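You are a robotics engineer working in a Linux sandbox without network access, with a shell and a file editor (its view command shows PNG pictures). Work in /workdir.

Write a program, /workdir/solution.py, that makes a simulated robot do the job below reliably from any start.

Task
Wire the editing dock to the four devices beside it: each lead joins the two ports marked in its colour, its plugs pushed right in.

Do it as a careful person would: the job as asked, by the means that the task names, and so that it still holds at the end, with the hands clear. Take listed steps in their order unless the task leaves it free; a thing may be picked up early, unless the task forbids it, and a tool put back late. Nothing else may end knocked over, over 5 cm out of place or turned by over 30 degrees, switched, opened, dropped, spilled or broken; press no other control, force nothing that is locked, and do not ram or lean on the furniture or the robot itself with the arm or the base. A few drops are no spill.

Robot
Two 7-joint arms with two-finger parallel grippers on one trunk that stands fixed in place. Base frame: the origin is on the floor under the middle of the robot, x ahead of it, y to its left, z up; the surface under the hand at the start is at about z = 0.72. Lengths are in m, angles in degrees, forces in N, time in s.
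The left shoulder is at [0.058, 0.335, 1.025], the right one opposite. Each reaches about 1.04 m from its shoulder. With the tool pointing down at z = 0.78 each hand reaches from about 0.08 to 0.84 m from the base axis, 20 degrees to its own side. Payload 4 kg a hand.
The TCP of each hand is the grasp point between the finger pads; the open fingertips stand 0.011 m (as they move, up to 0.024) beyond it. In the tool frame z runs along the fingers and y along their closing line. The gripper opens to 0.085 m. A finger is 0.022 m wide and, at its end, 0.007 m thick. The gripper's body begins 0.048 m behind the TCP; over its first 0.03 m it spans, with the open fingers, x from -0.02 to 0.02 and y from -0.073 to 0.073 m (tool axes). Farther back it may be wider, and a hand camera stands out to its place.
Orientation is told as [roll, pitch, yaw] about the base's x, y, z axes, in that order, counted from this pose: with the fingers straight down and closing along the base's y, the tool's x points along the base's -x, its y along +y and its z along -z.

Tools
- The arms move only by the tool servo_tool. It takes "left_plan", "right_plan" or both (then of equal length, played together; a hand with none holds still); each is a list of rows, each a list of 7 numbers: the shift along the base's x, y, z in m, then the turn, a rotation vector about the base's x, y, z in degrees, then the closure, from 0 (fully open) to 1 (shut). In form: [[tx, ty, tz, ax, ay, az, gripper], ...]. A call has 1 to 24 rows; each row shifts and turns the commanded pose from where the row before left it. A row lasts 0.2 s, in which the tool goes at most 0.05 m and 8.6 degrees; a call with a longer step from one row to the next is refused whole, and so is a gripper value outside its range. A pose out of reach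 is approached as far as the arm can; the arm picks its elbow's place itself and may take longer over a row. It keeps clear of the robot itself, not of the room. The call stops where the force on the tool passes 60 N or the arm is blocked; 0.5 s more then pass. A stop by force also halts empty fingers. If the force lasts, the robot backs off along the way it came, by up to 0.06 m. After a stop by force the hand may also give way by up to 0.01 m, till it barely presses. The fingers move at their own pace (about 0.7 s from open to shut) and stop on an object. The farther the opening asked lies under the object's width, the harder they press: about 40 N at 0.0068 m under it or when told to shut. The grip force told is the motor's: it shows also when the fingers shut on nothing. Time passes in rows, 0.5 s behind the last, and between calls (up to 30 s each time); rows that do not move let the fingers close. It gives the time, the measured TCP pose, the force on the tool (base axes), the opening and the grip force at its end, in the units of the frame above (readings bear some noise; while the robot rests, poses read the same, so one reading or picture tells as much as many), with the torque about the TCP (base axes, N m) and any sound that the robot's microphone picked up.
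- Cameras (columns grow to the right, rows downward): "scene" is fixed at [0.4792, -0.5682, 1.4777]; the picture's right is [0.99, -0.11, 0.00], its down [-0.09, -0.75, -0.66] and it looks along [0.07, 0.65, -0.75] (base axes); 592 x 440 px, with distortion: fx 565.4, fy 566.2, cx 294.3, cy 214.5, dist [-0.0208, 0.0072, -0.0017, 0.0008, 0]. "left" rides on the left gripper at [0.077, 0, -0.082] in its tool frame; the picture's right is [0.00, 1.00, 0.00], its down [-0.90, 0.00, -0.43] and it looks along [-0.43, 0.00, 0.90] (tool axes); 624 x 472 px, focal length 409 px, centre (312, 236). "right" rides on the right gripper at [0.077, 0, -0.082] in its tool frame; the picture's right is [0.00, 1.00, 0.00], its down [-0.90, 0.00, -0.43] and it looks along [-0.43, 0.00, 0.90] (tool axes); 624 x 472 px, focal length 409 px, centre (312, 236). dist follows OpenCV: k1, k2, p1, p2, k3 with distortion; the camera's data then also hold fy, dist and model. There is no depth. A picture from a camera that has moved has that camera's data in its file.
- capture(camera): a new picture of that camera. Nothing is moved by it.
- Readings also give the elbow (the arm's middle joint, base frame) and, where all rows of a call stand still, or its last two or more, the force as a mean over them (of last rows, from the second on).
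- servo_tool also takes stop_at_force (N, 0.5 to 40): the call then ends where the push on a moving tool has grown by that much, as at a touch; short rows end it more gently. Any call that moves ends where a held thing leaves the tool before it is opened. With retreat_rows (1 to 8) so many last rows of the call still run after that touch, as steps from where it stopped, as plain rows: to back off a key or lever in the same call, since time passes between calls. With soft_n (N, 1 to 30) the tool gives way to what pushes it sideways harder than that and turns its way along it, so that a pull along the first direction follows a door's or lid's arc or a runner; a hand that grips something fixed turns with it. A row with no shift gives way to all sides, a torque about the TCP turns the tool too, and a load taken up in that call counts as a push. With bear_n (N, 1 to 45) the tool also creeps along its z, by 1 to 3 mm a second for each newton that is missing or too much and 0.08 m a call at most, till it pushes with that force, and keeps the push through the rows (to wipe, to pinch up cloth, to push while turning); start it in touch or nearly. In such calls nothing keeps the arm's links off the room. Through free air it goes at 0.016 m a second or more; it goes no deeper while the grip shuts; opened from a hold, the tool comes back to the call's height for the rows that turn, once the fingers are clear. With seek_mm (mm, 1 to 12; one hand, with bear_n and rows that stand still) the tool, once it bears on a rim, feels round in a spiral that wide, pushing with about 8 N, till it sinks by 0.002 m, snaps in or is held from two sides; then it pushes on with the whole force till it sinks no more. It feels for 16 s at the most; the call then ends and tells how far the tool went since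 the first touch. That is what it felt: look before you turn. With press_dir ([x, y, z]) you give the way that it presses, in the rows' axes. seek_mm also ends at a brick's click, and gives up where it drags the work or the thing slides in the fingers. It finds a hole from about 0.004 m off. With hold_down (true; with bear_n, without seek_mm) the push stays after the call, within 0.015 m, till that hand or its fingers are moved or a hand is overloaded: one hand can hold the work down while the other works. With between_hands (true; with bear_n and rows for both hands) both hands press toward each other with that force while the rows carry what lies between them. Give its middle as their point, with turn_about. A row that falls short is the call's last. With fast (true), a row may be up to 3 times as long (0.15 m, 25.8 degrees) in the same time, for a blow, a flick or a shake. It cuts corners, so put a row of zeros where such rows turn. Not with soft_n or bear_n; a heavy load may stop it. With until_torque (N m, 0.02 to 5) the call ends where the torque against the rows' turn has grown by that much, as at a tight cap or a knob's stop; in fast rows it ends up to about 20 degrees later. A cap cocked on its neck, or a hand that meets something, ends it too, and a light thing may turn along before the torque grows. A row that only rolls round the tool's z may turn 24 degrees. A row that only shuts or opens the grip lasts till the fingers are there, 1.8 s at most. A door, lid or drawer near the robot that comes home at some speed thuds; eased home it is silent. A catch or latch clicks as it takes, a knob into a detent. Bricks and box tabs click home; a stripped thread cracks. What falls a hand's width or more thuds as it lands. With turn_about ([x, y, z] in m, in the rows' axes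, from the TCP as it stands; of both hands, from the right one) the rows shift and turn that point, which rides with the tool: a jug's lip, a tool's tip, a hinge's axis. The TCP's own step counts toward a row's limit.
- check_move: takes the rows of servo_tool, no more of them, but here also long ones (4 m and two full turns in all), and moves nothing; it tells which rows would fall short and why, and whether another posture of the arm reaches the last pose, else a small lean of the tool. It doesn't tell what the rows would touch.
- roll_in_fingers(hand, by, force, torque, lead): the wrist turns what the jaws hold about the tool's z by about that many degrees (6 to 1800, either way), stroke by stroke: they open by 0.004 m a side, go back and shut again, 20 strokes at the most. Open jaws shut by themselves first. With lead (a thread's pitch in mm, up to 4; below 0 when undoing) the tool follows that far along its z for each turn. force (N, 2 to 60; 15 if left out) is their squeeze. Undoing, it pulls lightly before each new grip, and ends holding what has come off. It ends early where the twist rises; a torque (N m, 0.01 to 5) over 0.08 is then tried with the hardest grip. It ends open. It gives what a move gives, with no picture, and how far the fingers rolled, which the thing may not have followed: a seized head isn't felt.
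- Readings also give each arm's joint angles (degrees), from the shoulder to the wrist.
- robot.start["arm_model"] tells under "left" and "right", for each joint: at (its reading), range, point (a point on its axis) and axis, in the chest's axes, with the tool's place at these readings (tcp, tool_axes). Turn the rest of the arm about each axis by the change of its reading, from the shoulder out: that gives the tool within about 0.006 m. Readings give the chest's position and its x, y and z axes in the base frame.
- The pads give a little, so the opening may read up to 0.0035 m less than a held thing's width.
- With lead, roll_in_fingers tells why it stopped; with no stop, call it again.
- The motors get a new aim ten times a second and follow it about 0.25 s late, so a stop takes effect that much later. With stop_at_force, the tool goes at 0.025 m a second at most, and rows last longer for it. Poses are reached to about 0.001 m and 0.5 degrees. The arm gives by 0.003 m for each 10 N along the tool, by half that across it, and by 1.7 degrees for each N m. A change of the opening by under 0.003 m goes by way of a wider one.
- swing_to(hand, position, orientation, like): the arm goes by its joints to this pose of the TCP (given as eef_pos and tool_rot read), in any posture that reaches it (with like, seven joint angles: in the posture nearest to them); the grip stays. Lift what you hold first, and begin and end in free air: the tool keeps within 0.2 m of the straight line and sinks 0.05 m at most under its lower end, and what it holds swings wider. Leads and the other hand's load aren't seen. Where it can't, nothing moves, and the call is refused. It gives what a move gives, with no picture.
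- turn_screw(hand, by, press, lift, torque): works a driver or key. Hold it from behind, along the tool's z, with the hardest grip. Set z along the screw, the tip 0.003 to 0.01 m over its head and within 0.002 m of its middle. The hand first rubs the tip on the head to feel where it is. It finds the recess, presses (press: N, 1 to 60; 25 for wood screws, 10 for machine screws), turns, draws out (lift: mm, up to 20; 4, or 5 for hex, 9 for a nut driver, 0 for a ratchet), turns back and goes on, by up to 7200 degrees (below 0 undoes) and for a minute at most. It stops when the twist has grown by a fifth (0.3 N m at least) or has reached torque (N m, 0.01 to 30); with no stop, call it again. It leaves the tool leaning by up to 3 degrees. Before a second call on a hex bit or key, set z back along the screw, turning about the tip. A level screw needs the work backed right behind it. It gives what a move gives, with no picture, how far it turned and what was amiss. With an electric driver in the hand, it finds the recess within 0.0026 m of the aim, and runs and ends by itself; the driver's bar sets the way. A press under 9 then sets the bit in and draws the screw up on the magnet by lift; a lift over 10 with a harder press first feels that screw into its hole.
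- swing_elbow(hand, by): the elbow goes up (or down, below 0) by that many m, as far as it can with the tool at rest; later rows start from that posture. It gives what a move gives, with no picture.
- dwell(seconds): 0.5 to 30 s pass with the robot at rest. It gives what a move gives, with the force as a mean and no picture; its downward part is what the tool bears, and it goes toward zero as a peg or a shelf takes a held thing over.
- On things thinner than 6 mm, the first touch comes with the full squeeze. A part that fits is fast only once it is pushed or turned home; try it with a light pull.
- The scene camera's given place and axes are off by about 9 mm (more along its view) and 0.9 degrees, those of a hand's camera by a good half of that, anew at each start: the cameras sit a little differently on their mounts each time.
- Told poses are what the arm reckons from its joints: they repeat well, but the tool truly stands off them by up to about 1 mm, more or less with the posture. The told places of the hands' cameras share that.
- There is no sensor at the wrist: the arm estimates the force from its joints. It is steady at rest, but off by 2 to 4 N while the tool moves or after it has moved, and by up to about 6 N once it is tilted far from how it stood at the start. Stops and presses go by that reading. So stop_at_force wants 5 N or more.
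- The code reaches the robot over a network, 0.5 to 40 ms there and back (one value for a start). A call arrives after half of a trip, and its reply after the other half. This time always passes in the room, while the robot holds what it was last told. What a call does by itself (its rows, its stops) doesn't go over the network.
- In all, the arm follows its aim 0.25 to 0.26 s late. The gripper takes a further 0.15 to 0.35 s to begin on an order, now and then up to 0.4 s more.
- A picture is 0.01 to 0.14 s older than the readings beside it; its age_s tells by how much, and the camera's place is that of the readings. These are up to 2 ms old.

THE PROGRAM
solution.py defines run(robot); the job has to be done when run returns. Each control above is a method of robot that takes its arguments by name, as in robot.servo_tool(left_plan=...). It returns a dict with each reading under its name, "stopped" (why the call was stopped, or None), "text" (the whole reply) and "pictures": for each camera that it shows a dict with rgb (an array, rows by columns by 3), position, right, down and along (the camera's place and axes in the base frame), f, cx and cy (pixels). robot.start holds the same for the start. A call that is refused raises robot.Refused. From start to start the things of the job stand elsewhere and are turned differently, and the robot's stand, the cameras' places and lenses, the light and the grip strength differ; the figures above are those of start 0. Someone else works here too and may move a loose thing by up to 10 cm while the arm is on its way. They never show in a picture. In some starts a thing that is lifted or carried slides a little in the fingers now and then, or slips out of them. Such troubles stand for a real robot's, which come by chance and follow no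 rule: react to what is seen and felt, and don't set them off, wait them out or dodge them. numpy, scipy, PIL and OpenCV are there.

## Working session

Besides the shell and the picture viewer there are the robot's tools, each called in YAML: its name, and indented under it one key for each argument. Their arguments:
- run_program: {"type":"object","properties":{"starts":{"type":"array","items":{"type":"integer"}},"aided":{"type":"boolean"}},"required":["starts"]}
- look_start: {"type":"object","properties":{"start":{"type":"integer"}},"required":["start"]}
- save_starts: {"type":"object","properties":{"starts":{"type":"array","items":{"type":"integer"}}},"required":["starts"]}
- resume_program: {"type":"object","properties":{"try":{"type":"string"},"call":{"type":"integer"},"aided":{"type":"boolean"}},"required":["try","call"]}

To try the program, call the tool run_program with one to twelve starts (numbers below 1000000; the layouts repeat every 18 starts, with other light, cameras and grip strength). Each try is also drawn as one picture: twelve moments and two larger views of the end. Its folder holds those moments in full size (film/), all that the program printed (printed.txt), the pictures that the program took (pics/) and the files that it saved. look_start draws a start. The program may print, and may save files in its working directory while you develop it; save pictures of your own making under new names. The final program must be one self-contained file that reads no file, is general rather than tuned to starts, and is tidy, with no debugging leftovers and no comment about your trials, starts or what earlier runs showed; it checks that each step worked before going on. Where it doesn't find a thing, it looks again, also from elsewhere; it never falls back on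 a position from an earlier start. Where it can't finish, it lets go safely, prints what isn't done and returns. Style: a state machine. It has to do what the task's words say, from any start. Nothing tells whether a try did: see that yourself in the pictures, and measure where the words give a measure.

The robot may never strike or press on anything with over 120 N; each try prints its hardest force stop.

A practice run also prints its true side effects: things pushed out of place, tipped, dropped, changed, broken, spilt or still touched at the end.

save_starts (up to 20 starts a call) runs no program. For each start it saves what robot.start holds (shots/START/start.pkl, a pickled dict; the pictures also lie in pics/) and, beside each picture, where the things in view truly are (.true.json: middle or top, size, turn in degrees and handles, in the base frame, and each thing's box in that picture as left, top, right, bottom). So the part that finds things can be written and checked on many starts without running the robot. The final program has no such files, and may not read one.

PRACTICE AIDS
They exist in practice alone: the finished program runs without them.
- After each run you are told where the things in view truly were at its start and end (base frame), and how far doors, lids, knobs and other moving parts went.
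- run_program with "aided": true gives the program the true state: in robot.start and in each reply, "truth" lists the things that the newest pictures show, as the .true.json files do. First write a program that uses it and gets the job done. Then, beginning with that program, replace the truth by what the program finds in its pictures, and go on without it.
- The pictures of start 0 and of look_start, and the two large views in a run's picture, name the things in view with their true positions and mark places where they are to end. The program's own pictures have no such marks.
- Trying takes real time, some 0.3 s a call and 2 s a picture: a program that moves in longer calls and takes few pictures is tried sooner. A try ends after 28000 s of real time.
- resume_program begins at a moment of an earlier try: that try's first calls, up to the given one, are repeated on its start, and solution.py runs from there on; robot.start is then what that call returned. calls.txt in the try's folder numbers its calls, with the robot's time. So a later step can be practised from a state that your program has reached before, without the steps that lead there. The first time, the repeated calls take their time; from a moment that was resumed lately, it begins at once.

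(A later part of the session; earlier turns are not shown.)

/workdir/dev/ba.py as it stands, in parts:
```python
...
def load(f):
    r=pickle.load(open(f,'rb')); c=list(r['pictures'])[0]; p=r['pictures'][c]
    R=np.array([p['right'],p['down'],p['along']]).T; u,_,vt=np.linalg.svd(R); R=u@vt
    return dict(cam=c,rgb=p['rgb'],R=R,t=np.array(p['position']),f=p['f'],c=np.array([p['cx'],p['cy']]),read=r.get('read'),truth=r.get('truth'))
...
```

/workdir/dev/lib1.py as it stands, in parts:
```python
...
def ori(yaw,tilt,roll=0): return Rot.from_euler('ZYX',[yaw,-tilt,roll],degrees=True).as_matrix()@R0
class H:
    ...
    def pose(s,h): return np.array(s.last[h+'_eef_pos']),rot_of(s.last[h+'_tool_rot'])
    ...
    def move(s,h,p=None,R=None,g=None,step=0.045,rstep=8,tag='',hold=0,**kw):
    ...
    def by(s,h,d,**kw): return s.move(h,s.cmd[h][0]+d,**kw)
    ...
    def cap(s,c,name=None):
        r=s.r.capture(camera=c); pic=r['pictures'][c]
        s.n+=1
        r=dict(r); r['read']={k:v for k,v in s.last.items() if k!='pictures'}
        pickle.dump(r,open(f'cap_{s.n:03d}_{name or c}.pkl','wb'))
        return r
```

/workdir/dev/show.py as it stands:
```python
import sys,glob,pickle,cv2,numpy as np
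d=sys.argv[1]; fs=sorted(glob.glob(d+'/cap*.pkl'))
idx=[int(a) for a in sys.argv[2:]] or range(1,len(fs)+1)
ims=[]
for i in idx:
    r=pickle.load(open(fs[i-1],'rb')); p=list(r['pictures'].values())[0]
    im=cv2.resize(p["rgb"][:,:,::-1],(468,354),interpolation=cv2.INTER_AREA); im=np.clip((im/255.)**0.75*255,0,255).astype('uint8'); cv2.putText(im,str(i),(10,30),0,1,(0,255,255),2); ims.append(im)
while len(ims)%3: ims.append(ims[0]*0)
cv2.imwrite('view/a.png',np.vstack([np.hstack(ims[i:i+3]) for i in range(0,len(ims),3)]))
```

View /workdir/start0/pics/000_scene.png

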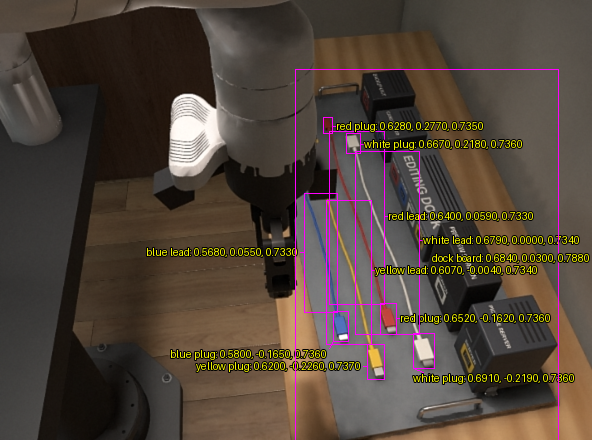

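```bash
cd /workdir && sed -n 38,60p runs/007_start0/solution.py; ls runs/007_start0 | head -50; python dev/show.py runs/007_start0 2 3 5 8 9 12
```

```text
        r=s.r.capture(camera=c); pic=r['pictures'][c]
        s.n+=1
        r=dict(r); r['read']={k:v for k,v in s.last.items() if k!='pictures'}
        pickle.dump(r,open(f'cap_{s.n:03d}_{name or c}.pkl','wb'))
        return r
DIM={17:(.030,.0095,.010,.017),14:(.028,.006,.009,.014),21:(.032,.009,.011,.021),15:(.028,.013,.013,.015)}
def run(robot):
    h=H(robot)
    yaw=3.12; a=np.radians(yaw)
    ex=np.array([np.cos(a),np.sin(a),0]); ey=np.array([-ex[1],ex[0],0]); ez=np.array([0,0,1.]); c=np.array([.684,.03,0.731])+0.0392*ex
    def P(d,y,z): return c-d*ex+y*ey+[0,0,z]
    def loc(p): q=np.array(p)-c; return np.array([-q@ex,q@ey,q[2]])
    def park(hand): h.move(hand,P(0.44,0.25 if hand=='left' else -0.25,0.2),ori(yaw,0))
    def truth():
        T=h.cap('scene')['truth']
        print(' | '.join('%s%d %s %.0f/%s'%(t['name'][0],t['size'][0]*1000,(loc(t['centre'])*1e3).round().astype(int),(t['yaw']+90-yaw+180)%360-180,t['tilt']) for t in T if 'plug' in t['name']))
        return T
    def one(hand,col,side,py0,path,roll=0):
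        T=truth()
        t=max([t for t in T if t['name']==col+' plug'],key=lambda t:side*t['centre'][1])
        body,tip,hh,w=DIM[round(t['size'][0]*1000)]
        py=t['yaw']+90; u=np.array([np.cos(np.radians(py)),np.sin(np.radians(py)),0])
        front=np.array(t['centre'])+u*(t['size'][2]/2-tip); front[2]=0.731+hh/2
calls.txt
cap_001_scene.pkl
cap_002_scene.pkl
cap_003_scene.pkl
cap_004_left.pkl
cap_005_left.pkl
cap_006_left.pkl
cap_007_scene.pkl
cap_008_scene.pkl
cap_009_scene.pkl
cap_010_scene.pkl
cap_011_right.pkl
cap_012_right.pkl
cap_013_right.pkl
cap_014_scene.pkl
cap_015_scene.pkl
cap_016_scene.pkl
cap_017_scene.pkl
cap_018_left.pkl
cap_019_left.pkl
cap_020_left.pkl
cap_021_scene.pkl
cap_022_scene.pkl
cap_023_scene.pkl
cap_024_scene.pkl
cap_025_right.pkl
cap_026_right.pkl
cap_027_right.pkl
cap_028_scene.pkl
cap_029_left.pkl
film
film.png
pics
printed.txt
solution.py
```

View /workdir/view/a.png

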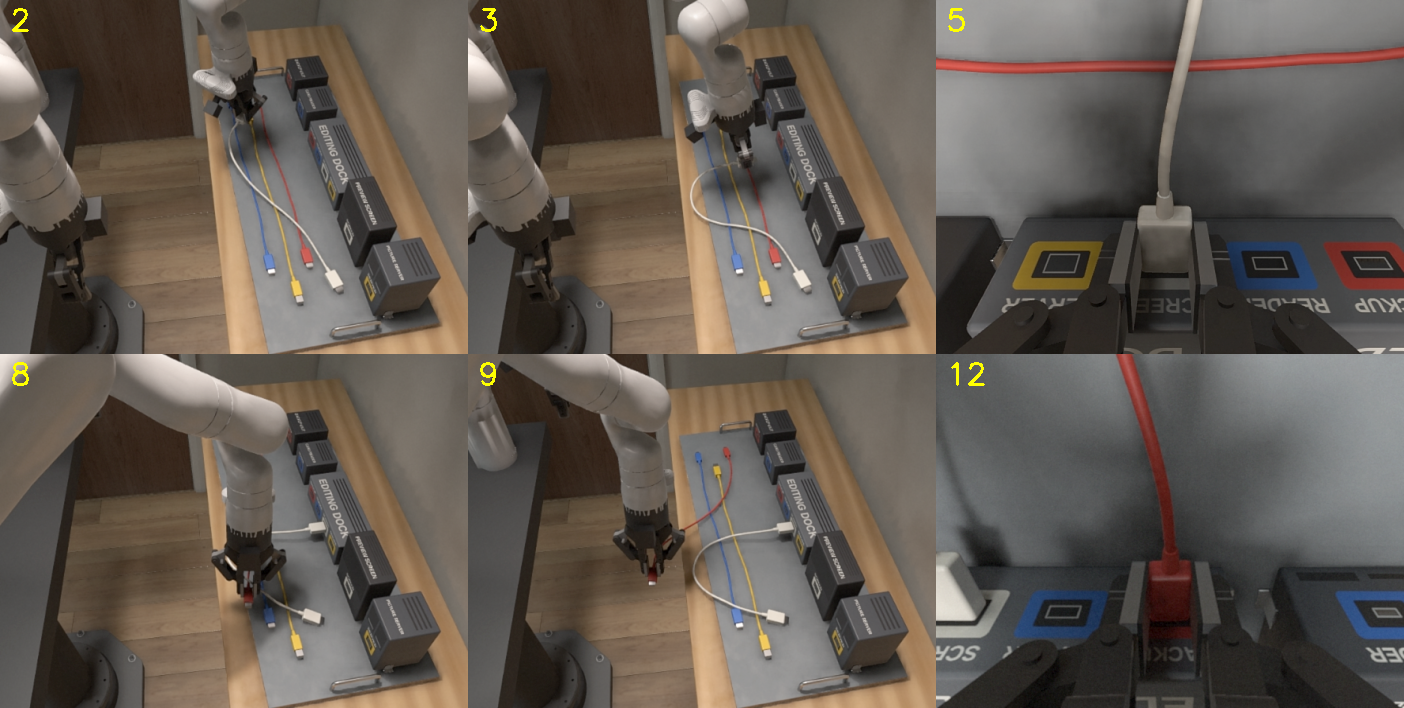

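```bash
cd /workdir && cat dev/lib1.py > solution.py && cat >> solution.py <<'EOF'
DIM={17:(.030,.0095,.010,.017),14:(.028,.006,.009,.014),21:(.032,.009,.011,.021),15:(.028,.013,.013,.015)}
def run(robot):
    h=H(robot)
    yaw=3.12; a=np.radians(yaw)
    ex=np.array([np.cos(a),np.sin(a),0]); ey=np.array([-ex[1],ex[0],0]); ez=np.array([0,0,1.]); c=np.array([.684,.03,0.731])+0.0392*ex
    def P(d,y,z): return c-d*ex+y*ey+[0,0,z]
    def loc(p): q=np.array(p)-c; return np.array([-q@ex,q@ey,q[2]])
    def park(hand): h.move(hand,P(0.44,0.25 if hand=='left' else -0.25,0.2),ori(yaw,0))
    def truth():
        T=robot.capture(camera='scene')['truth']
        return T
    def one(hand,col,side,py0,offs):
        T=truth()
        t=max([t for t in T if t['name']==col+' plug'],key=lambda t:side*t['centre'][1])
        body,tip,hh,w=DIM[round(t['size'][0]*1000)]
        py=t['yaw']+90; u=np.array([np.cos(np.radians(py)),np.sin(np.radians(py)),0])
        front=np.array(t['centre'])+u*(t['size'][2]/2-tip); front[2]=0.731+hh/2
        tilt=12
        R=ori(py,tilt)
        pad=front-u*0.017; pad[2]=0.731+0.0015+0.011*np.sin(np.radians(tilt))
        tcp=pad-R[:,2]*0.0235
        h.move(hand,tcp-R[:,2]*0.12,R,g=1-(w+0.009)/0.085)
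        h.move(hand,tcp-R[:,2]*0.02,R)
        h.move(hand,tcp,R,step=0.007)
        h.move(hand,g=1.0,hold=3,tag='shut')
        p,Q=h.pose(hand); off=Q.T@(front-p); Rp=ori(py,tilt).T@ori(py,0); off[1]=0
        h.by(hand,[0,0,0.035],step=0.02)
        port=P(0,py0,0.032)
        R2=ori(yaw,0)@Rp.T
        def at(d,y=0,z=0): return port-ex*(tip+d)+ey*y+ez*z-R2@off
        h.move(hand,at(0.06,0,0.02),R2,step=0.02,rstep=6); h.cap(hand)
        for k,(dy,dz) in enumerate(offs):
            h.move(hand,at(0.004,dy*1e-3,dz*1e-3),R2,step=0.01,hold=1)
            p0=h.pose(hand)[0]-at(0); t0=h.last['time']
            if k==0: h.cap(hand)
            L=h.last=robot.servo_tool(**{hand+'_plan':[[0,0,0,0,0,0,1.]]*3},bear_n=14,seek_mm=4,press_dir=[float(v) for v in ex])
            p1=h.pose(hand)[0]-at(0)
            print(col,side,'from',(np.array([p0@ex,p0@ey,p0[2]])*1e3).round(1),'to',(np.array([p1@ex,p1@ey,p1[2]])*1e3).round(1),'rot',Rot.from_matrix(h.pose(hand)[1]@R2.T).as_rotvec(degrees=True).round(1),'F',L[hand+'_wrist_force'],'dt %.1f'%(L['time']-t0),L['stopped'],[l for l in L['text'].split('\n') if not l.startswith(('stops so','stopped','time','left_','right_','chest','left j','right j'))])
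            h.cmd[hand]=h.pose(hand)
            h.cap(hand)
            if k==len(offs)-1: break
            s='   pull'
            for i in range(7):
                L=h.by(hand,-ex*0.0015,hold=1); s+=' %.1f/%.1f'%((h.pose(hand)[0]-at(0))@ex*1e3,np.array(L[hand+'_wrist_force'])@ex)
            print(s)
            h.by(hand,-ex*0.012,step=0.004)
        h.move(hand,g=1-(w+0.009)/0.085,hold=2)
        h.by(hand,-R2[:,2]*0.06)
        h.by(hand,[-0.05,0,0.08])
        park(hand)
        print([(t['name'],(loc(t['centre'])*1e3).round(),t['yaw']) for t in truth() if t['name'] in (col+' plug','dock board')])
    park('left'); park('right')
    one('right','yellow',-1,-.283,[(0,0),(1.5,0),(0,2),(-2.5,-2),(0,-1)])
    one('left','red',1,.275,[(0,0),(1.5,0),(0,2),(-2.5,-2),(0,-1)])
EOF
```

```text
(no output)
```

run_program:
  starts: [0]
  aided: true

```text
start 0: the program ran to its end; ended at 160 s after 124 calls; force stops 0; side effects: none; picture: runs/008_start0/film.png
truly, at the start (base frame, m): red lead middle [0.64, 0.059, 0.733]; red plug middle [0.652, -0.162, 0.736], turned -177.0 degrees; red plug middle [0.628, 0.277, 0.735], turned 3.0 degrees; blue lead middle [0.568, 0.055, 0.733]; blue plug middle [0.58, -0.165, 0.736], turned -177.0 degrees; blue plug middle [0.556, 0.273, 0.735], turned 3.0 degrees; white lead middle [0.679, 0.0, 0.734]; white plug middle [0.667, 0.218, 0.736], turned 3.0 degrees; white plug middle [0.691, -0.219, 0.736], turned -177.0 degrees; yellow lead middle [0.607, -0.004, 0.734]; yellow plug middle [0.595, 0.218, 0.737], turned 3.0 degrees; yellow plug middle [0.62, -0.226, 0.737], turned -177.0 degrees; dock board middle [0.684, 0.03, 0.788], turned -87.0 degrees
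truly, at the end (base frame, m): red lead middle [0.617, 0.144, 0.74]; red plug middle [0.639, -0.07, 0.736], turned -167.0 degrees; red plug middle [0.693, 0.306, 0.763], turned -87.0 degrees; blue lead middle [0.568, 0.055, 0.733]; blue plug middle [0.58, -0.166, 0.736], turned -177.0 degrees; blue plug middle [0.556, 0.272, 0.735], turned 3.0 degrees; white lead middle [0.679, 0.0, 0.734]; white plug middle [0.667, 0.218, 0.736], turned 3.0 degrees; white plug middle [0.691, -0.219, 0.736], turned -176.0 degrees; yellow lead middle [0.61, -0.103, 0.74]; yellow plug middle [0.591, 0.112, 0.737], turned -3.0 degrees; yellow plug middle [0.726, -0.251, 0.763], turned -88.0 degrees
snap']
   pull 13.2/2.5 13.2/5.0 12.8/8.5 11.7/9.1 10.2/10.2 5.5/3.4 3.8/1.3
yellow -1 from [-4.  -0.4 -1.2] to [13.6 -0.4  1.1] rot [-0.3  2.8  0.3] F [-0.8, 0.2, 1.2] dt 4.2 stopped in row 3 (right hand): it sank and bears again, or is held from two sides; the commanded pose is now the measured one ['the right tool went since the first touch: [0.007, 0.0002, 0.0013]', 'heard: snap']
[('yellow plug', array([128.,  87.,   6.]), -3.0), ('yellow plug', array([  13., -283.,   33.]), -87.0)]
shut l [0.6284 0.271  0.7579] dev [ 0.1 -0.1  0.1] [ 0.3  0.3 -0.1] F [1.1, -1.0, 0.3] w 0.0141 39.7 None []
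red 1 from [-3.5  0.6 -1.5] to [ 7.9 -0.4  0.2] rot [ 0.1  2.6 -0.1] F [-0.9, -0.5, 0.1] dt 3.5 stopped in row 3 (left hand): it sank and bears again, or is held from two sides; the commanded pose is now the measured one ['the left tool went since the first touch: [0.0061, -0.0003, 0.0011]', 'heard: snap']
   pull 7.8/2.6 7.7/7.8 7.4/7.9 6.0/7.8 0.8/2.2 -0.8/1.3 -2.5/0.0
red 1 from [-4.1  1.3 -0.1] to [ 8.3 -0.1  0.7] rot [-0.4  3.5 -0.4] F [-0.3, -1.1, -0.5] dt 3.6 stopped in row 3 (left hand): it sank and bears again, or is held from two sides; the commanded pose is now the measured one ['the left tool went since the first touch: [0.0072, -0.001, 0.0011]', 'heard: snap']
   pull 8.2/3.8 8.2/5.2 8.0/8.8 6.7/10.2 0.9/0.1 -0.0/1.6 -1.8/1.2
red 1 from [-3.6 -1.   2.1] to [ 8.3 -0.7  1.1] rot [ 0.   3.6 -0.2] F [0.2, 0.4, -0.1] dt 3.1 stopped in row 3 (left hand): it sank and bears again, or is held from two sides; the commanded pose is now the measured one ['the left tool went since the first touch: [0.0074, -0.0001, -0.0004]', 'heard: snap']
   pull 8.2/2.9 8.1/7.6 8.0/8.7 6.7/8.3 0.9/0.7 -0.1/0.7 -2.0/2.3
red 1 from [-4.3 -2.6 -2.2] to [ 8.4 -0.7  0.2] rot [0.1 2.9 0. ] F [-0.5, -0.1, -1.1] dt 5.2 stopped in row 3 (left hand): it sank and bears again, or is held from two sides; the commanded pose is now the measured one ['the left tool went since the first touch: [0.0072, 0.0027, 0.0024]', 'heard: snap']
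   pull 8.3/3.3 8.2/8.2 7.5/7.5 6.2/7.2 0.7/1.5 -0.7/-1.1 -1.7/0.2
red 1 from [-4.  -0.5 -1.5] to [ 7.9 -0.6 -0.4] rot [ 0.4  1.6 -0.1] F [0.6, -0.5, 0.3] dt 8.3 stopped in row 3 (left hand): it sank and bears again, or is held from two sides; the commanded pose is now the measured one ['the left tool went since the first touch: [0.005, 0.0003, 0.0006]', 'heard: snap']
[('red plug', array([ 90., -97.,   5.]), -167.0), ('red plug', array([ 15., 275.,  32.]), -87.0)]
```

```bash
cd /workdir && head -12 runs/008_start0/printed.txt | cut -c1-420
```

```text
shut r [ 0.6194 -0.2162  0.7571] dev [-0.1  0.4 -0.7] [-0.2  0.1 -0. ] F [1.1, 0.8, 0.3] w 0.0153 39.9 None []
yellow -1 from [-4.3  1.  -0.7] to [13.   0.1  1. ] rot [-0.8  2.1 -0.1] F [-1.7, 0.3, 0.1] dt 4.2 stopped in row 3 (right hand): it sank and bears again, or is held from two sides; the commanded pose is now the measured one ['the right tool went since the first touch: [0.0069, 0.0005, 0.0012]', 'heard: snap']
   pull 12.9/1.7 12.8/5.9 12.5/7.7 11.3/8.0 9.8/8.1 5.8/3.0 2.2/0.1
yellow -1 from [-3.6  1.7  0.1] to [13.4  0.5  1.4] rot [-1.2  3.2 -0.5] F [-2.1, -0.3, -0.6] dt 4.3 stopped in row 3 (right hand): it sank and bears again, or is held from two sides; the commanded pose is now the measured one ['the right tool went since the first touch: [0.0071, 0.0006, 0.0015]', 'heard: snap']
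   pull 13.3/1.3 13.2/4.5 12.9/8.0 11.7/9.2 10.5/10.2 7.1/4.8 3.8/1.8
yellow -1 from [-3.9 -0.   1.9] to [13.3  0.1  1.7] rot [-0.7  3.  -0.2] F [-1.0, 0.7, -0.3] dt 4.5 stopped in row 3 (right hand): it sank and bears again, or is held from two sides; the commanded pose is now the measured one ['the right tool went since the first touch: [0.0062, 0.0006, 0.0011]', 'heard: snap']
   pull 13.2/2.9 13.1/6.2 12.9/7.7 12.1/8.4 10.3/8.9 5.7/3.0 3.3/0.3
yellow -1 from [-3.8 -2.9 -2. ] to [13.3 -0.7  1.5] rot [0.  2.9 0.5] F [-0.8, 0.4, -0.2] dt 5.8 stopped in row 3 (right hand): it sank and bears again, or is held from two sides; the commanded pose is now the measured one ['the right tool went since the first touch: [0.0133, 0.0031, 0.0042]', 'heard: snap']
   pull 13.2/2.5 13.2/5.0 12.8/8.5 11.7/9.1 10.2/10.2 5.5/3.4 3.8/1.3
yellow -1 from [-4.  -0.4 -1.2] to [13.6 -0.4  1.1] rot [-0.3  2.8  0.3] F [-0.8, 0.2, 1.2] dt 4.2 stopped in row 3 (right hand): it sank and bears again, or is held from two sides; the commanded pose is now the measured one ['the right tool went since the first touch: [0.007, 0.0002, 0.0013]', 'heard: snap']
[('yellow plug', array([128.,  87.,   6.]), -3.0), ('yellow plug', array([  13., -283.,   33.]), -87.0)]
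shut l [0.6284 0.271  0.7579] dev [ 0.1 -0.1  0.1] [ 0.3  0.3 -0.1] F [1.1, -1.0, 0.3] w 0.0141 39.7 None []
```

```bash
cd /workdir && python dev/show.py runs/007_start0 7 14 16 21 24 29
```

```text
(no output)
```

View /workdir/view/a.png

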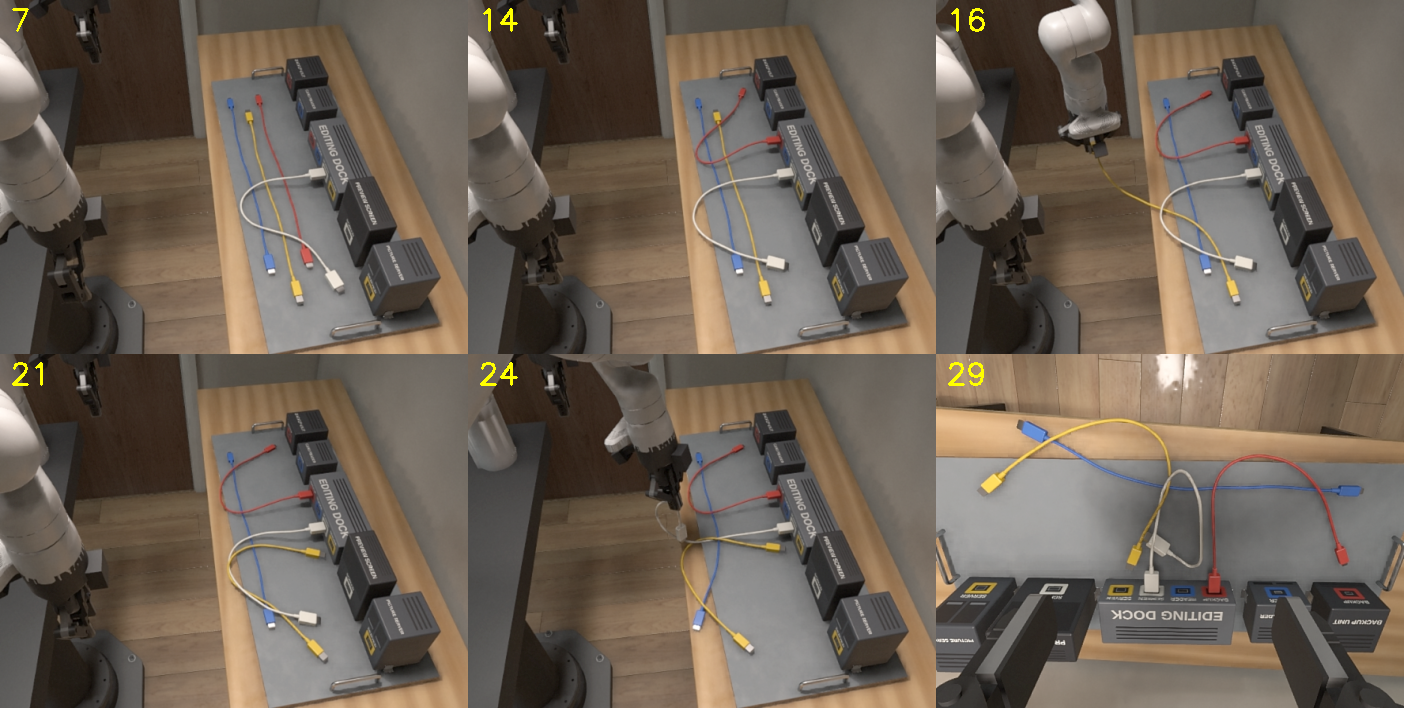

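```bash
cd /workdir && python - <<'EOF'
import pickle,json,glob,numpy as np
np.set_printoptions(precision=3,suppress=True,linewidth=200)
for s in range(18):
    st=pickle.load(open(f'shots/{s}/start.pkl','rb'))
    T=[t for f in glob.glob(f'shots/{s}/pics/*.true.json') for t in json.load(open(f))['things']]
    b=[t for t in T if t['name']=='dock board']
    print(s,st['left_eef_pos'],st['left_tool_rot'][2],np.round(st['left_joint angles']).astype(int),'|',st['right_eef_pos'],st['right_tool_rot'][2],np.round(st['right_joint angles']).astype(int),b[0]['centre'][:2] if b else None,b[0]['yaw']+90 if b else None)
print([k for k in st]); print(json.dumps(st['arm_model'])[:2500]); print({k:(v if k!='rgb' else v.shape) for k,v in st['pictures']['left'].items()})
EOF
```

```text
0 [0.4973, 0.2184, 1.039] -0.1 [-25  35 -69  81  33  85 137] | [0.4898, -0.2357, 1.0378] -0.1 [-23  28 -55  84  23  80 146] [0.684, 0.03] 3.0
1 [0.3531, 0.4961, 1.0907] 0.0 [ -10    3   21   95   -1   82 -149] | [0.375, 0.0249, 1.0905] 0.1 [ 50  22   2  70  -1  87 133] [0.461, 0.478] 46.0
2 [0.4321, 0.1571, 1.0846] 0.0 [  4  16 -28  83   7  83 148] | [0.4189, -0.1882, 1.0789] 0.1 [-21  18 -58  88  16  83 143] None None
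3 [0.4791, 0.2558, 0.9923] -0.1 [-14  22 -33  93  13  69 158] | [0.4988, -0.2178, 1.0448] -0.1 [-22  32 -63  80  29  84 140] [0.677, 0.036] 3.0
4 [0.4228, 0.1803, 1.0765] -0.1 [ -5  14 -36  87   8  81 149] | [0.4967, -0.2196, 1.0551] 0.0 [-23  32 -63  79  28  86 141] None None
5 [0.4067, 0.4525, 1.0973] 0.0 [  34   12   67   90  -11   85 -147] | [0.3756, 0.0208, 1.0902] 0.0 [ 49  22   1  71   0  87 133] [0.479, 0.461] 45.0
6 [0.491, 0.234, 0.9988] 0.2 [-29  39 -74  89  38  81 133] | [0.4345, -0.1502, 1.0663] 0.0 [ -5  20 -43  85  13  81 142] [0.67, -0.031] 2.0
7 [0.4886, 0.2372, 1.0315] -0.1 [ -6  21 -25  86   9  75 160] | [0.4894, -0.2368, 1.0453] -0.1 [-27  32 -66  83  29  84 142] [0.685, 0.026] -2.0
8 [0.4402, 0.1334, 1.0649] 0.0 [ -2  22 -43  82  15  82 139] | [0.5096, -0.1893, 1.0296] 0.0 [-12  30 -48  79  23  80 143] [0.674, -0.045] 1.0
9 [0.4888, 0.2382, 1.0514] 0.0 [ -9  21 -31  83  11  79 158] | [0.4804, -0.2538, 1.0418] 0.0 [-33  33 -72  86  32  84 140] [0.682, -0.027] -1.0
10 [0.503, 0.2062, 1.0434] 0.0 [ -5  24 -32  80  13  79 153] | [0.4963, -0.2219, 0.9999] -0.1 [-22  33 -59  87  28  76 140] [0.677, 0.027] 1.0
11 [0.4418, 0.1262, 1.057] -0.1 [ -2  23 -44  83  16  81 137] | [0.4991, -0.2144, 1.0168] 0.0 [-18  30 -53  84  24  78 144] [0.664, -0.047] 0.0
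12 [0.5128, 0.1784, 1.0364] -0.1 [ -5  28 -38  77  17  80 147] | [0.4856, -0.2441, 1.0619] -0.1 [-28  31 -67  81  28  86 143] [0.699, -0.106] 2.0
13 [0.5073, 0.1941, 1.0481] 0.0 [ -6  26 -36  77  15  81 150] | [0.4248, -0.177, 1.0722] 0.0 [-13  17 -48  87  13  81 144] [0.68, 0.056] -3.0
14 [0.4391, 0.1378, 1.094] 0.0 [  9  17 -25  79   7  86 146] | [0.504, -0.2035, 1.0451] 0.0 [-14  29 -49  79  21  82 146] [0.677, -0.068] -2.0
15 [0.4869, 0.2412, 0.9984] 0.0 [-31  39 -75  90  38  81 133] | [0.5188, -0.1622, 1.0141] 0.0 [ -3  31 -39  78  20  78 144] [0.687, 0.051] -5.0
16 [0.4438, 0.1209, 1.0392] 0.0 [  3  22 -38  85  14  78 139] | [0.5034, -0.2047, 0.9893] 0.0 [-15  32 -49  86  24  73 143] [0.669, -0.095] -1.0
17 [0.4865, 0.2426, 1.0699] 0.0 [ -9  20 -29  81  10  82 160] | [0.5029, -0.2053, 1.0204] 0.0 [-16  31 -53  82  25  79 143] [0.677, -0.077] -3.0
['stopped', 'text', 'time', 'left_eef_pos', 'left_tool_rot', 'left_wrist_force', 'left_moment', 'left_grip_width', 'left_grasp_force', 'left_joint angles', 'left_elbow', 'right_eef_pos', 'right_tool_rot', 'right_wrist_force', 'right_moment', 'right_grip_width', 'right_grasp_force', 'right_joint angles', 'right_elbow', 'chest position', 'chest axes', 'pictures', 'arm_model']
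{"left": {"at": [-8.59, 19.69, -28.96, 80.69, 9.48, 82.02, 159.75], "range": [[-175.0, 175.0], [-126.0, 126.0], [-175.0, 175.0], [2.0, 145.0], [-175.0, 175.0], [-117.0, 117.0], [-175.0, 175.0]], "point": [[0.06, 0.33, -0.1284], [0.0592, 0.3353, 0.0], [0.1283, 0.3522, 0.1981], [0.1964, 0.3568, 0.3972], [0.388, 0.2794, 0.3694], [0.4863, 0.2429, 0.3547], [0.4863, 0.2427, 0.1872]], "axis": [[0.0, 0.0, -1.0], [-0.1493, 0.9888, 0.0], [0.3331, 0.0503, 0.9415], [0.3202, 0.9332, -0.1631], [0.9291, -0.343, -0.1385], [0.3463, 0.9381, 0.0], [0.0003, -0.0002, -1.0]], "slides": [false, false, false, false, false, false, false], "tcp": [0.4864, 0.2427, 0.0452], "tool_axes": [[-1.0, 0.0001, -0.0003], [0.0001, 1.0, -0.0002], [0.0003, -0.0002, -1.0]]}, "right": {"at": [-16.24, 30.87, -52.67, 82.39, 24.58, 78.79, 142.78], "range": [[-175.0, 175.0], [-126.0, 126.0], [-175.0, 175.0], [2.0, 145.0], [-175.0, 175.0], [-117.0, 117.0], [-175.0, 175.0]], "point": [[0.06, -0.33, -0.1284], [0.0585, -0.3352, 0.0], [0.1603, -0.3715, 0.1806], [0.2609, -0.3967, 0.3638], [0.4206, -0.2681, 0.3258], [0.5032, -0.2051, 0.3052], [0.5031, -0.205, 0.1377]], "axis": [[0.0, 0.0, 1.0], [0.2797, 0.9601, 0.0], [-0.4926, 0.1435, -0.8583], [-0.4857, 0.7731, 0.408], [-0.781, -0.5934, 0.1946], [-0.6049, 0.7963, 0.0], [0.0001, 0.0001, 1.0]], "slides": [false, false, false, false, false, false, false], "tcp": [0.5031, -0.205, -0.0043], "tool_axes": [[-1.0, 0.0, 0.0001], [0.0, 1.0, -0.0001], [-0.0001, -0.0001, -1.0]]}}
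{'position': array([0.409, 0.243, 1.151]), 'right': array([ 0.001,  1.   , -0.001]), 'down': array([ 0.902, -0.001,  0.431]), 'along': array([ 0.431, -0.001, -0.902]), 'f': 409.1, 'cx': 312.0, 'cy': 236.0, 'age_s': 0.042, 'rgb': (472, 624, 3)}
```

```bash
cd /workdir && cat dev/lib1.py > solution.py && cat >> solution.py <<'EOF'
def run(robot):
    h=H(robot)
    b=[t for t in robot.start['truth'] if t['name']=='dock board'][0]
    yaw=b['yaw']+90; a=np.radians(yaw)
    ex=np.array([np.cos(a),np.sin(a),0]); ey=np.array([-ex[1],ex[0],0]); c=np.array([*b['centre'][:2],0.731])+0.0392*ex
    def P(d,y,z): return c-d*ex+y*ey+[0,0,z]
    J=lambda hand: np.round(h.last[hand+'_joint angles']).astype(int)
    for hand in ('left','right'):
        j=np.array(h.last[hand+'_joint angles']); like=j.copy()
        like[4]=j[4]-180 if j[4]>0 else j[4]+180; like[5]*=-1; like[6]-=180*np.sign(j[6])
        like=np.clip(like,-170,170)
        try:
            t0=h.last['time']
            h.last=robot.swing_to(hand=hand,position=h.last[hand+'_eef_pos'],orientation=h.last[hand+'_tool_rot'],like=like.tolist())
            print(hand,j,'->',J(hand),h.last['time']-t0,h.last['stopped'],h.last[hand+'_elbow'])
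        except robot.Refused as e: print(hand,j,like,'refused',e)
        h.cmd[hand]=h.pose(hand)
    for hand,s in (('left',1),('right',-1)):
        if hand=='right' and yaw>20: continue
        home=h.cmd[hand]
        other='right' if hand=='left' else 'left'
        for d,y,hd in [(0.1,0.2*s,90*s),(0.3,0.1*s,100*s),(0.05,0,0),(0.05,0.28*s,0),(0.1,0.25*s,-100*s),(0.1,0.25*s,0)]+([(0.05,-.28,0),(0.15,-.25,-100),(0.3,-.1,-100),(0.2,0,0)] if yaw>20 else []):
            t0=h.last['time']
            h.move(hand,P(d,y,0.15),ori(yaw+hd,15))
            print(hand,d,y,hd,J(hand),np.array(h.last[hand+'_elbow']),'err',((h.pose(hand)[0]-P(d,y,0.15))*1e3).round(),round(np.degrees(Rot.from_matrix(h.pose(hand)[1]@ori(yaw+hd,15).T).magnitude()),1),'F',h.last[hand+'_wrist_force'],round(h.last['time']-t0,1),h.last['stopped'])
        h.move(hand,*home)
EOF
```

```text
(no output)
```

run_program:
  starts: [0,1]
  aided: true

```text
start 0: the program ran to its end; ended at 65 s after 16 calls; force stops 0; side effects: none; picture: runs/009_start0/film.png
truly, at the start (base frame, m): red lead middle [0.64, 0.059, 0.733]; red plug middle [0.652, -0.162, 0.736], turned -177.0 degrees; red plug middle [0.628, 0.277, 0.735], turned 3.0 degrees; blue lead middle [0.568, 0.055, 0.733]; blue plug middle [0.58, -0.165, 0.736], turned -177.0 degrees; blue plug middle [0.556, 0.273, 0.735], turned 3.0 degrees; white lead middle [0.679, 0.0, 0.734]; white plug middle [0.667, 0.218, 0.736], turned 3.0 degrees; white plug middle [0.691, -0.219, 0.736], turned -177.0 degrees; yellow lead middle [0.607, -0.004, 0.734]; yellow plug middle [0.595, 0.218, 0.737], turned 3.0 degrees; yellow plug middle [0.62, -0.226, 0.737], turned -177.0 degrees; dock board middle [0.684, 0.03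, 0.788], turned -87.0 degrees
truly, at the end (base frame, m): red lead middle [0.64, 0.059, 0.733]; red plug middle [0.652, -0.162, 0.736], turned -177.0 degrees; red plug middle [0.628, 0.277, 0.735], turned 3.0 degrees; blue lead middle [0.568, 0.055, 0.733]; blue plug middle [0.58, -0.165, 0.736], turned -177.0 degrees; blue plug middle [0.556, 0.273, 0.735], turned 3.0 degrees; white lead middle [0.679, 0.0, 0.734]; white plug middle [0.667, 0.218, 0.736], turned 3.0 degrees; white plug middle [0.691, -0.219, 0.736], turned -177.0 degrees; yellow lead middle [0.607, -0.004, 0.734]; yellow plug middle [0.595, 0.218, 0.737], turned 3.0 degrees; yellow plug middle [0.62, -0.226, 0.737], turned -177.0 degrees; dock board middle [0.684, 0.03, 0.788], turned -87.0 degrees
left [-24.6  35.4 -69.1  81.4  32.9  85.3 136.7] -> [ -24   35  -68   82 -148  -84  -42] 14.1 None [0.2699, 0.4341, 1.375]
right [-22.7  27.9 -55.3  84.   23.   80.  146.5] -> [ -22   27  -54   84 -158  -80  -33] 13.6 None [0.2329, -0.4068, 1.401]
left 0.1 0.2 90 [   4   50  -30   68 -144  -77 -131] [0.38   0.3131 1.2968] err [ 1. -0.  0.] 0.3 F [2.1, 0.5, 0.3] 3.1 None
left 0.3 0.1 100 [  18   38  -32   94 -151  -69 -164] [0.304  0.259  1.3601] err [ 0. -0.  0.] 0.3 F [1.9, 1.5, -0.2] 1.5 None
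left 0.05 0 0 [  10   59  -49   60 -125  -69  -60] [0.4118 0.272  1.2481] err [1. 0. 0.] 0.3 F [1.8, 0.5, 0.1] 3.3 None
left 0.05 0.28 0 [ -26   50  -55   85 -126  -56  -44] [0.3442 0.478  1.2979] err [ 1. -1.  1.] 0.2 F [0.2, 0.7, 0.6] 1.9 None
left 0.1 0.25 -100 [ -34   68  -81   75 -126  -80   60] [0.377  0.5551 1.1862] err [ 1. -1.  0.] 0.2 F [1.1, 1.7, 1.0] 3.1 None
left 0.1 0.25 0 [ -25   45  -54   94 -126  -52  -52] [0.324  0.461  1.3248] err [ 2. -1.  1.] 0.2 F [1.1, 0.3, 1.2] 3.3 None
right 0.1 -0.2 -90 [  14   52  -19   61 -151  -77 -123] [ 0.3811 -0.254   1.286 ] err [ 0. -0. -1.] 0.4 F [1.2, 1.2, 0.0] 2.9 None
right 0.3 -0.1 -100 [  28   38  -20   90 -157  -68 -154] [ 0.287  -0.214   1.3592] err [ 0. -1.  0.] 0.3 F [0.6, 1.9, 1.3] 1.5 None
right 0.05 0 0 [  19   60  -41   52 -133  -68  -52] [ 0.403 -0.218  1.242] err [-0. -0. -1.] 0.3 F [0.2, 0.8, 0.1] 3.9 None
right 0.05 -0.28 0 [ -15   50  -46   77 -134  -55  -36] [ 0.3681 -0.42    1.2972] err [ 0.  1. -1.] 0.3 F [0.9, 1.5, 0.5] 2.7 None
right 0.1 -0.25 100 [ -24   67  -74   66 -131  -80   67] [ 0.406  -0.4969  1.1961] err [-1.  0.  0.] 0.4 F [1.2, 0.2, 1.6] 3.8 None
right 0.1 -0.25 0 [ -14   45  -44   88 -135  -50  -43] [ 0.343 -0.405  1.327] err [ 0. -1. -0.] 0.5 F [-0.1, 1.5, 1.0] 3.1 None

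start 1: the program ran to its end; ended at 33 s after 13 calls; force stops 0; side effects: none; picture: runs/009_start1/film.png
truly, at the start (base frame, m): red lead middle [0.409, 0.47, 0.733]; red plug middle [0.567, 0.316, 0.736], turned -134.0 degrees; red plug middle [0.253, 0.622, 0.735], turned 46.0 degrees; blue lead middle [0.359, 0.418, 0.733]; blue plug middle [0.517, 0.265, 0.736], turned -134.0 degrees; blue plug middle [0.202, 0.57, 0.735], turned 46.0 degrees; white lead middle [0.478, 0.453, 0.734]; white plug middle [0.321, 0.605, 0.736], turned 46.0 degrees; white plug middle [0.635, 0.301, 0.736], turned -134.0 degrees; yellow lead middle [0.428, 0.402, 0.734]; yellow plug middle [0.268, 0.557, 0.737], turned 46.0 degrees; yellow plug middle [0.588, 0.247, 0.737], turned -134.0 degrees; dock board middle [0.461, 0.478, 0.788], turned -44.0 degrees
truly, at the end (base frame, m): red lead middle [0.409, 0.47, 0.733]; red plug middle [0.567, 0.316, 0.736], turned -134.0 degrees; red plug middle [0.253, 0.622, 0.735], turned 46.0 degrees; blue lead middle [0.359, 0.418, 0.733]; blue plug middle [0.517, 0.265, 0.736], turned -134.0 degrees; white lead middle [0.478, 0.453, 0.734]; white plug middle [0.321, 0.605, 0.736], turned 46.0 degrees; white plug middle [0.635, 0.301, 0.736], turned -134.0 degrees; yellow lead middle [0.428, 0.402, 0.734]; yellow plug middle [0.268, 0.557, 0.737], turned 46.0 degrees; yellow plug middle [0.588, 0.247, 0.737], turned -134.0 degrees; dock board middle [0.461, 0.478, 0.788], turned -44.0 degrees
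left [ -10.5    3.1   20.7   95.2   -1.2   81.9 -148.7] [-10.5   3.1  20.7  95.2 170.  -81.9  31.3] refused it found no way there; nothing moved
right [ 49.6  22.3   2.2  70.2  -0.8  87.4 132.6] [ 49.6  22.3   2.2  70.2 170.  -87.4 -47.4] refused it found no way there; nothing moved
left 0.1 0.2 90 [   3   94  139  123  -61  118 -175] [0.48  0.323 0.99 ] err [ 6. -6. 16.] 10.9 F [-0.5, -2.0, 0.3] 7.7 None
left 0.3 0.1 100 [  18   94  151  136  -40  117 -176] [0.464  0.2149 0.9929] err [34. 81. 16.] 15.0 F [-0.4, -0.5, 1.5] 1.3 None
left 0.05 0 0 [  21   74  110  110  -80   95 -119] [0.4461 0.2001 1.1319] err [34. 81. 16.] 15.0 F [-0.6, -0.6, 1.8] 3.3 None
left 0.05 0.28 0 [-18  67 103 110 -78  94 -81] [0.4259 0.4619 1.1849] err [33. 81. 16.] 15.1 F [0.8, -2.9, 0.9] 1.9 None
left 0.1 0.25 -100 [-23  57  86  99 -58  96   8] [0.384  0.4809 1.247 ] err [34. 80. 16.] 15.2 F [-0.8, -2.4, 0.7] 3.1 None
left 0.1 0.25 0 [-12  67 108 120 -75  96 -75] [0.4371 0.4251 1.185 ] err [34. 80. 16.] 14.8 F [-0.2, -1.8, -0.2] 3.1 None
left 0.05 -0.28 0 [  32   86  119   75  -96  105 -168] [0.425 0.122 1.048] err [34. 81. 16.] 15.1 F [-0.5, -2.9, 1.1] 3.7 None
left 0.15 -0.25 -100 [  32   86  120   90 -102  117  -96] [0.4232 0.118  1.0481] err [68. 99. 16.] 22.3 F [0.3, -1.3, 1.1] 3.1 None
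left 0.3 -0.1 -100 [  32   86  120   90 -102  117  -96] [0.4232 0.118  1.0481] err [280. 103.  16.] 22.3 F [0.1, -1.2, 1.3] 0.7 None
left 0.2 0 0 [  29   83  114   84  -85  100 -175] [0.4319 0.1381 1.0701] err [280.  82.  15.] 7.0 F [-1.3, -2.1, 0.7] 2.9 None
```

View /workdir/runs/009_start1/film.png

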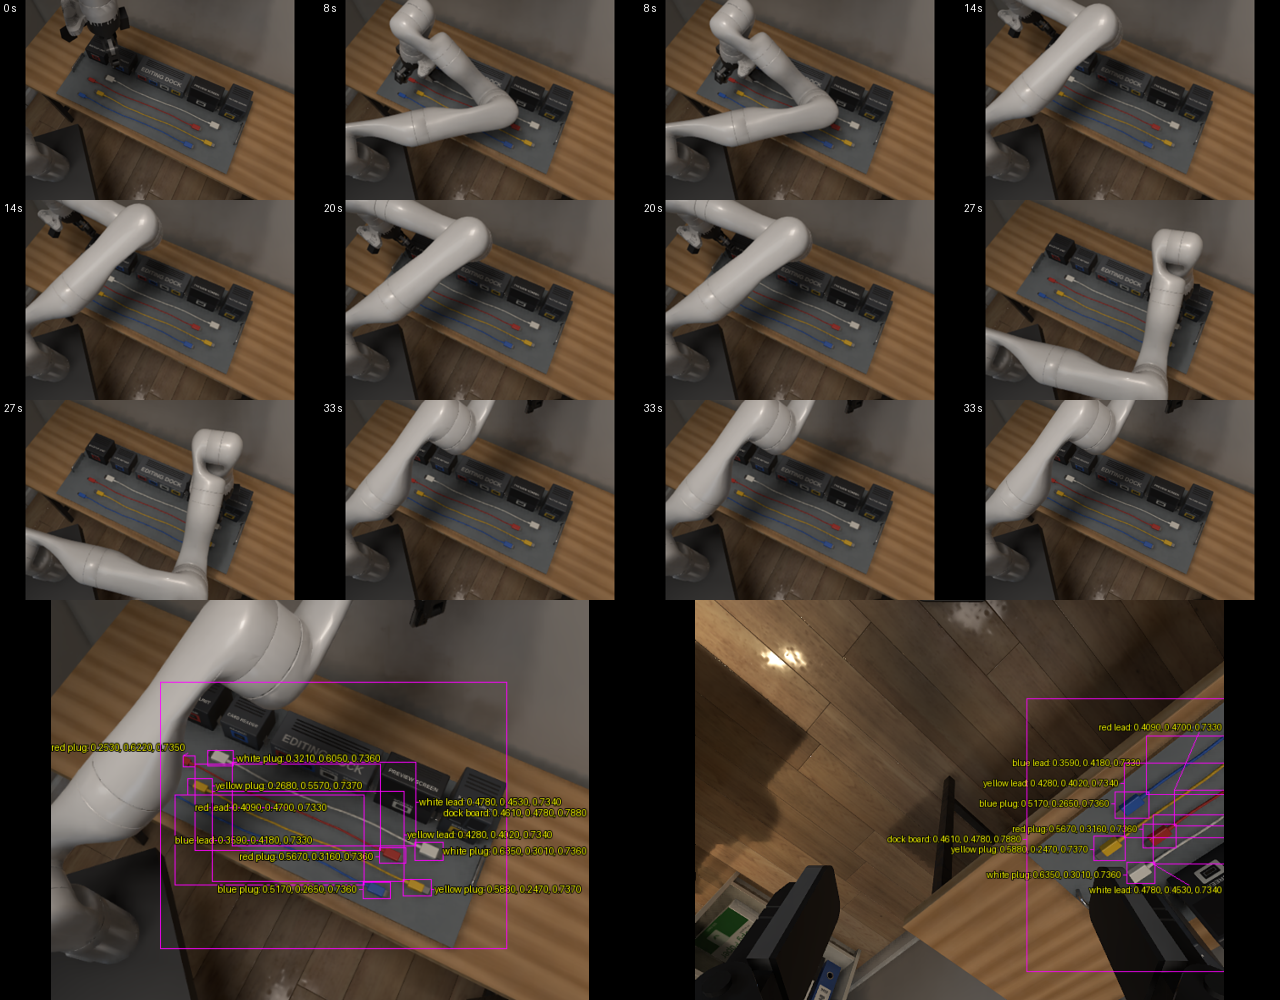

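View /workdir/runs/009_start0/film.png

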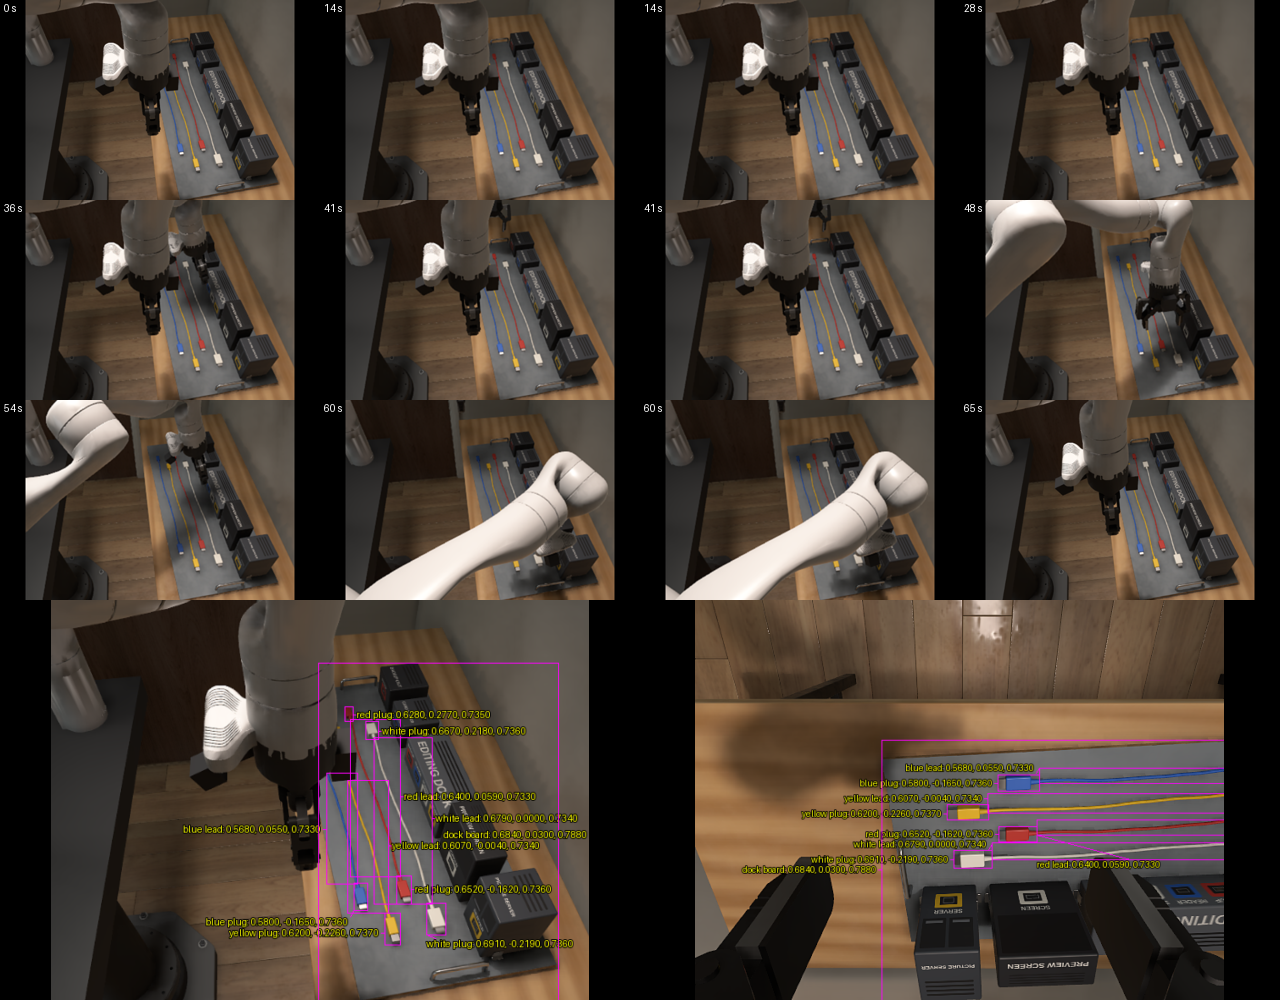

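```bash
cd /workdir && cat dev/lib1.py > solution.py && cat >> solution.py <<'EOF'
def run(robot):
    h=H(robot)
    J=lambda hand: np.round(h.last[hand+'_joint angles']).astype(int)
    for hand,s in (('right',-1),('left',1)):
        j=J(hand); like=[-25,32,-62,83,-150,-82,-40]
        for k in range(2):
          try:
            t0=h.last['time']
            h.last=robot.swing_to(hand=hand,position=[0.49,0.25*s,1.05],orientation=[0,0,0],like=like)
            print(hand,j,'->',J(hand),round(h.last['time']-t0,1),h.last['stopped'],h.last[hand+'_elbow']); break
          except robot.Refused as e:
            print(hand,j,like,'refused',e)
            h.last=robot.swing_to(hand=hand,position=[0.49,0.25*s,1.05],orientation=[0,0,0],like=[-25,32,-62,83,30,82,140])
            print(' natural',J(hand))
        h.cmd[hand]=h.pose(hand)
    b=[t for t in robot.start['truth'] if t['name']=='dock board']
    if not b: return
    b=b[0]
    yaw=b['yaw']+90; a=np.radians(yaw)
    ex=np.array([np.cos(a),np.sin(a),0]); ey=np.array([-ex[1],ex[0],0]); c=np.array([*b['centre'][:2],0.731])+0.0392*ex
    def P(d,y,z): return c-d*ex+y*ey+[0,0,z]
    if yaw<20: return
    h.move('right',[0.3,-0.35,1.05])
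    hand='left'; s=1
    for d,y,hd in [(0.1,0.2*s,90*s),(0.3,0.1*s,100*s),(0.3,-0.1,60),(0.05,0,0),(0.05,0.28*s,0),(0.1,0.25*s,-100*s),(0.1,0.25*s,0)]+([(0.05,-.28,0),(0.15,-.25,-100),(0.3,-.1,-100),(0.3,.1,-60),(0.2,0,0)] if yaw>20 else []):
            t0=h.last['time']; z=0.15 if d<0.2 else 0.07
            h.move(hand,P(d,y,z),ori(yaw+hd,15))
            print(hand,d,y,hd,J(hand),np.array(h.last[hand+'_elbow']),'err',((h.pose(hand)[0]-P(d,y,z))*1e3).round(),round(np.degrees(Rot.from_matrix(h.pose(hand)[1]@ori(yaw+hd,15).T).magnitude()),1),'F',h.last[hand+'_wrist_force'],round(h.last['time']-t0,1),h.last['stopped'])
EOF
```

```text
(no output)
```

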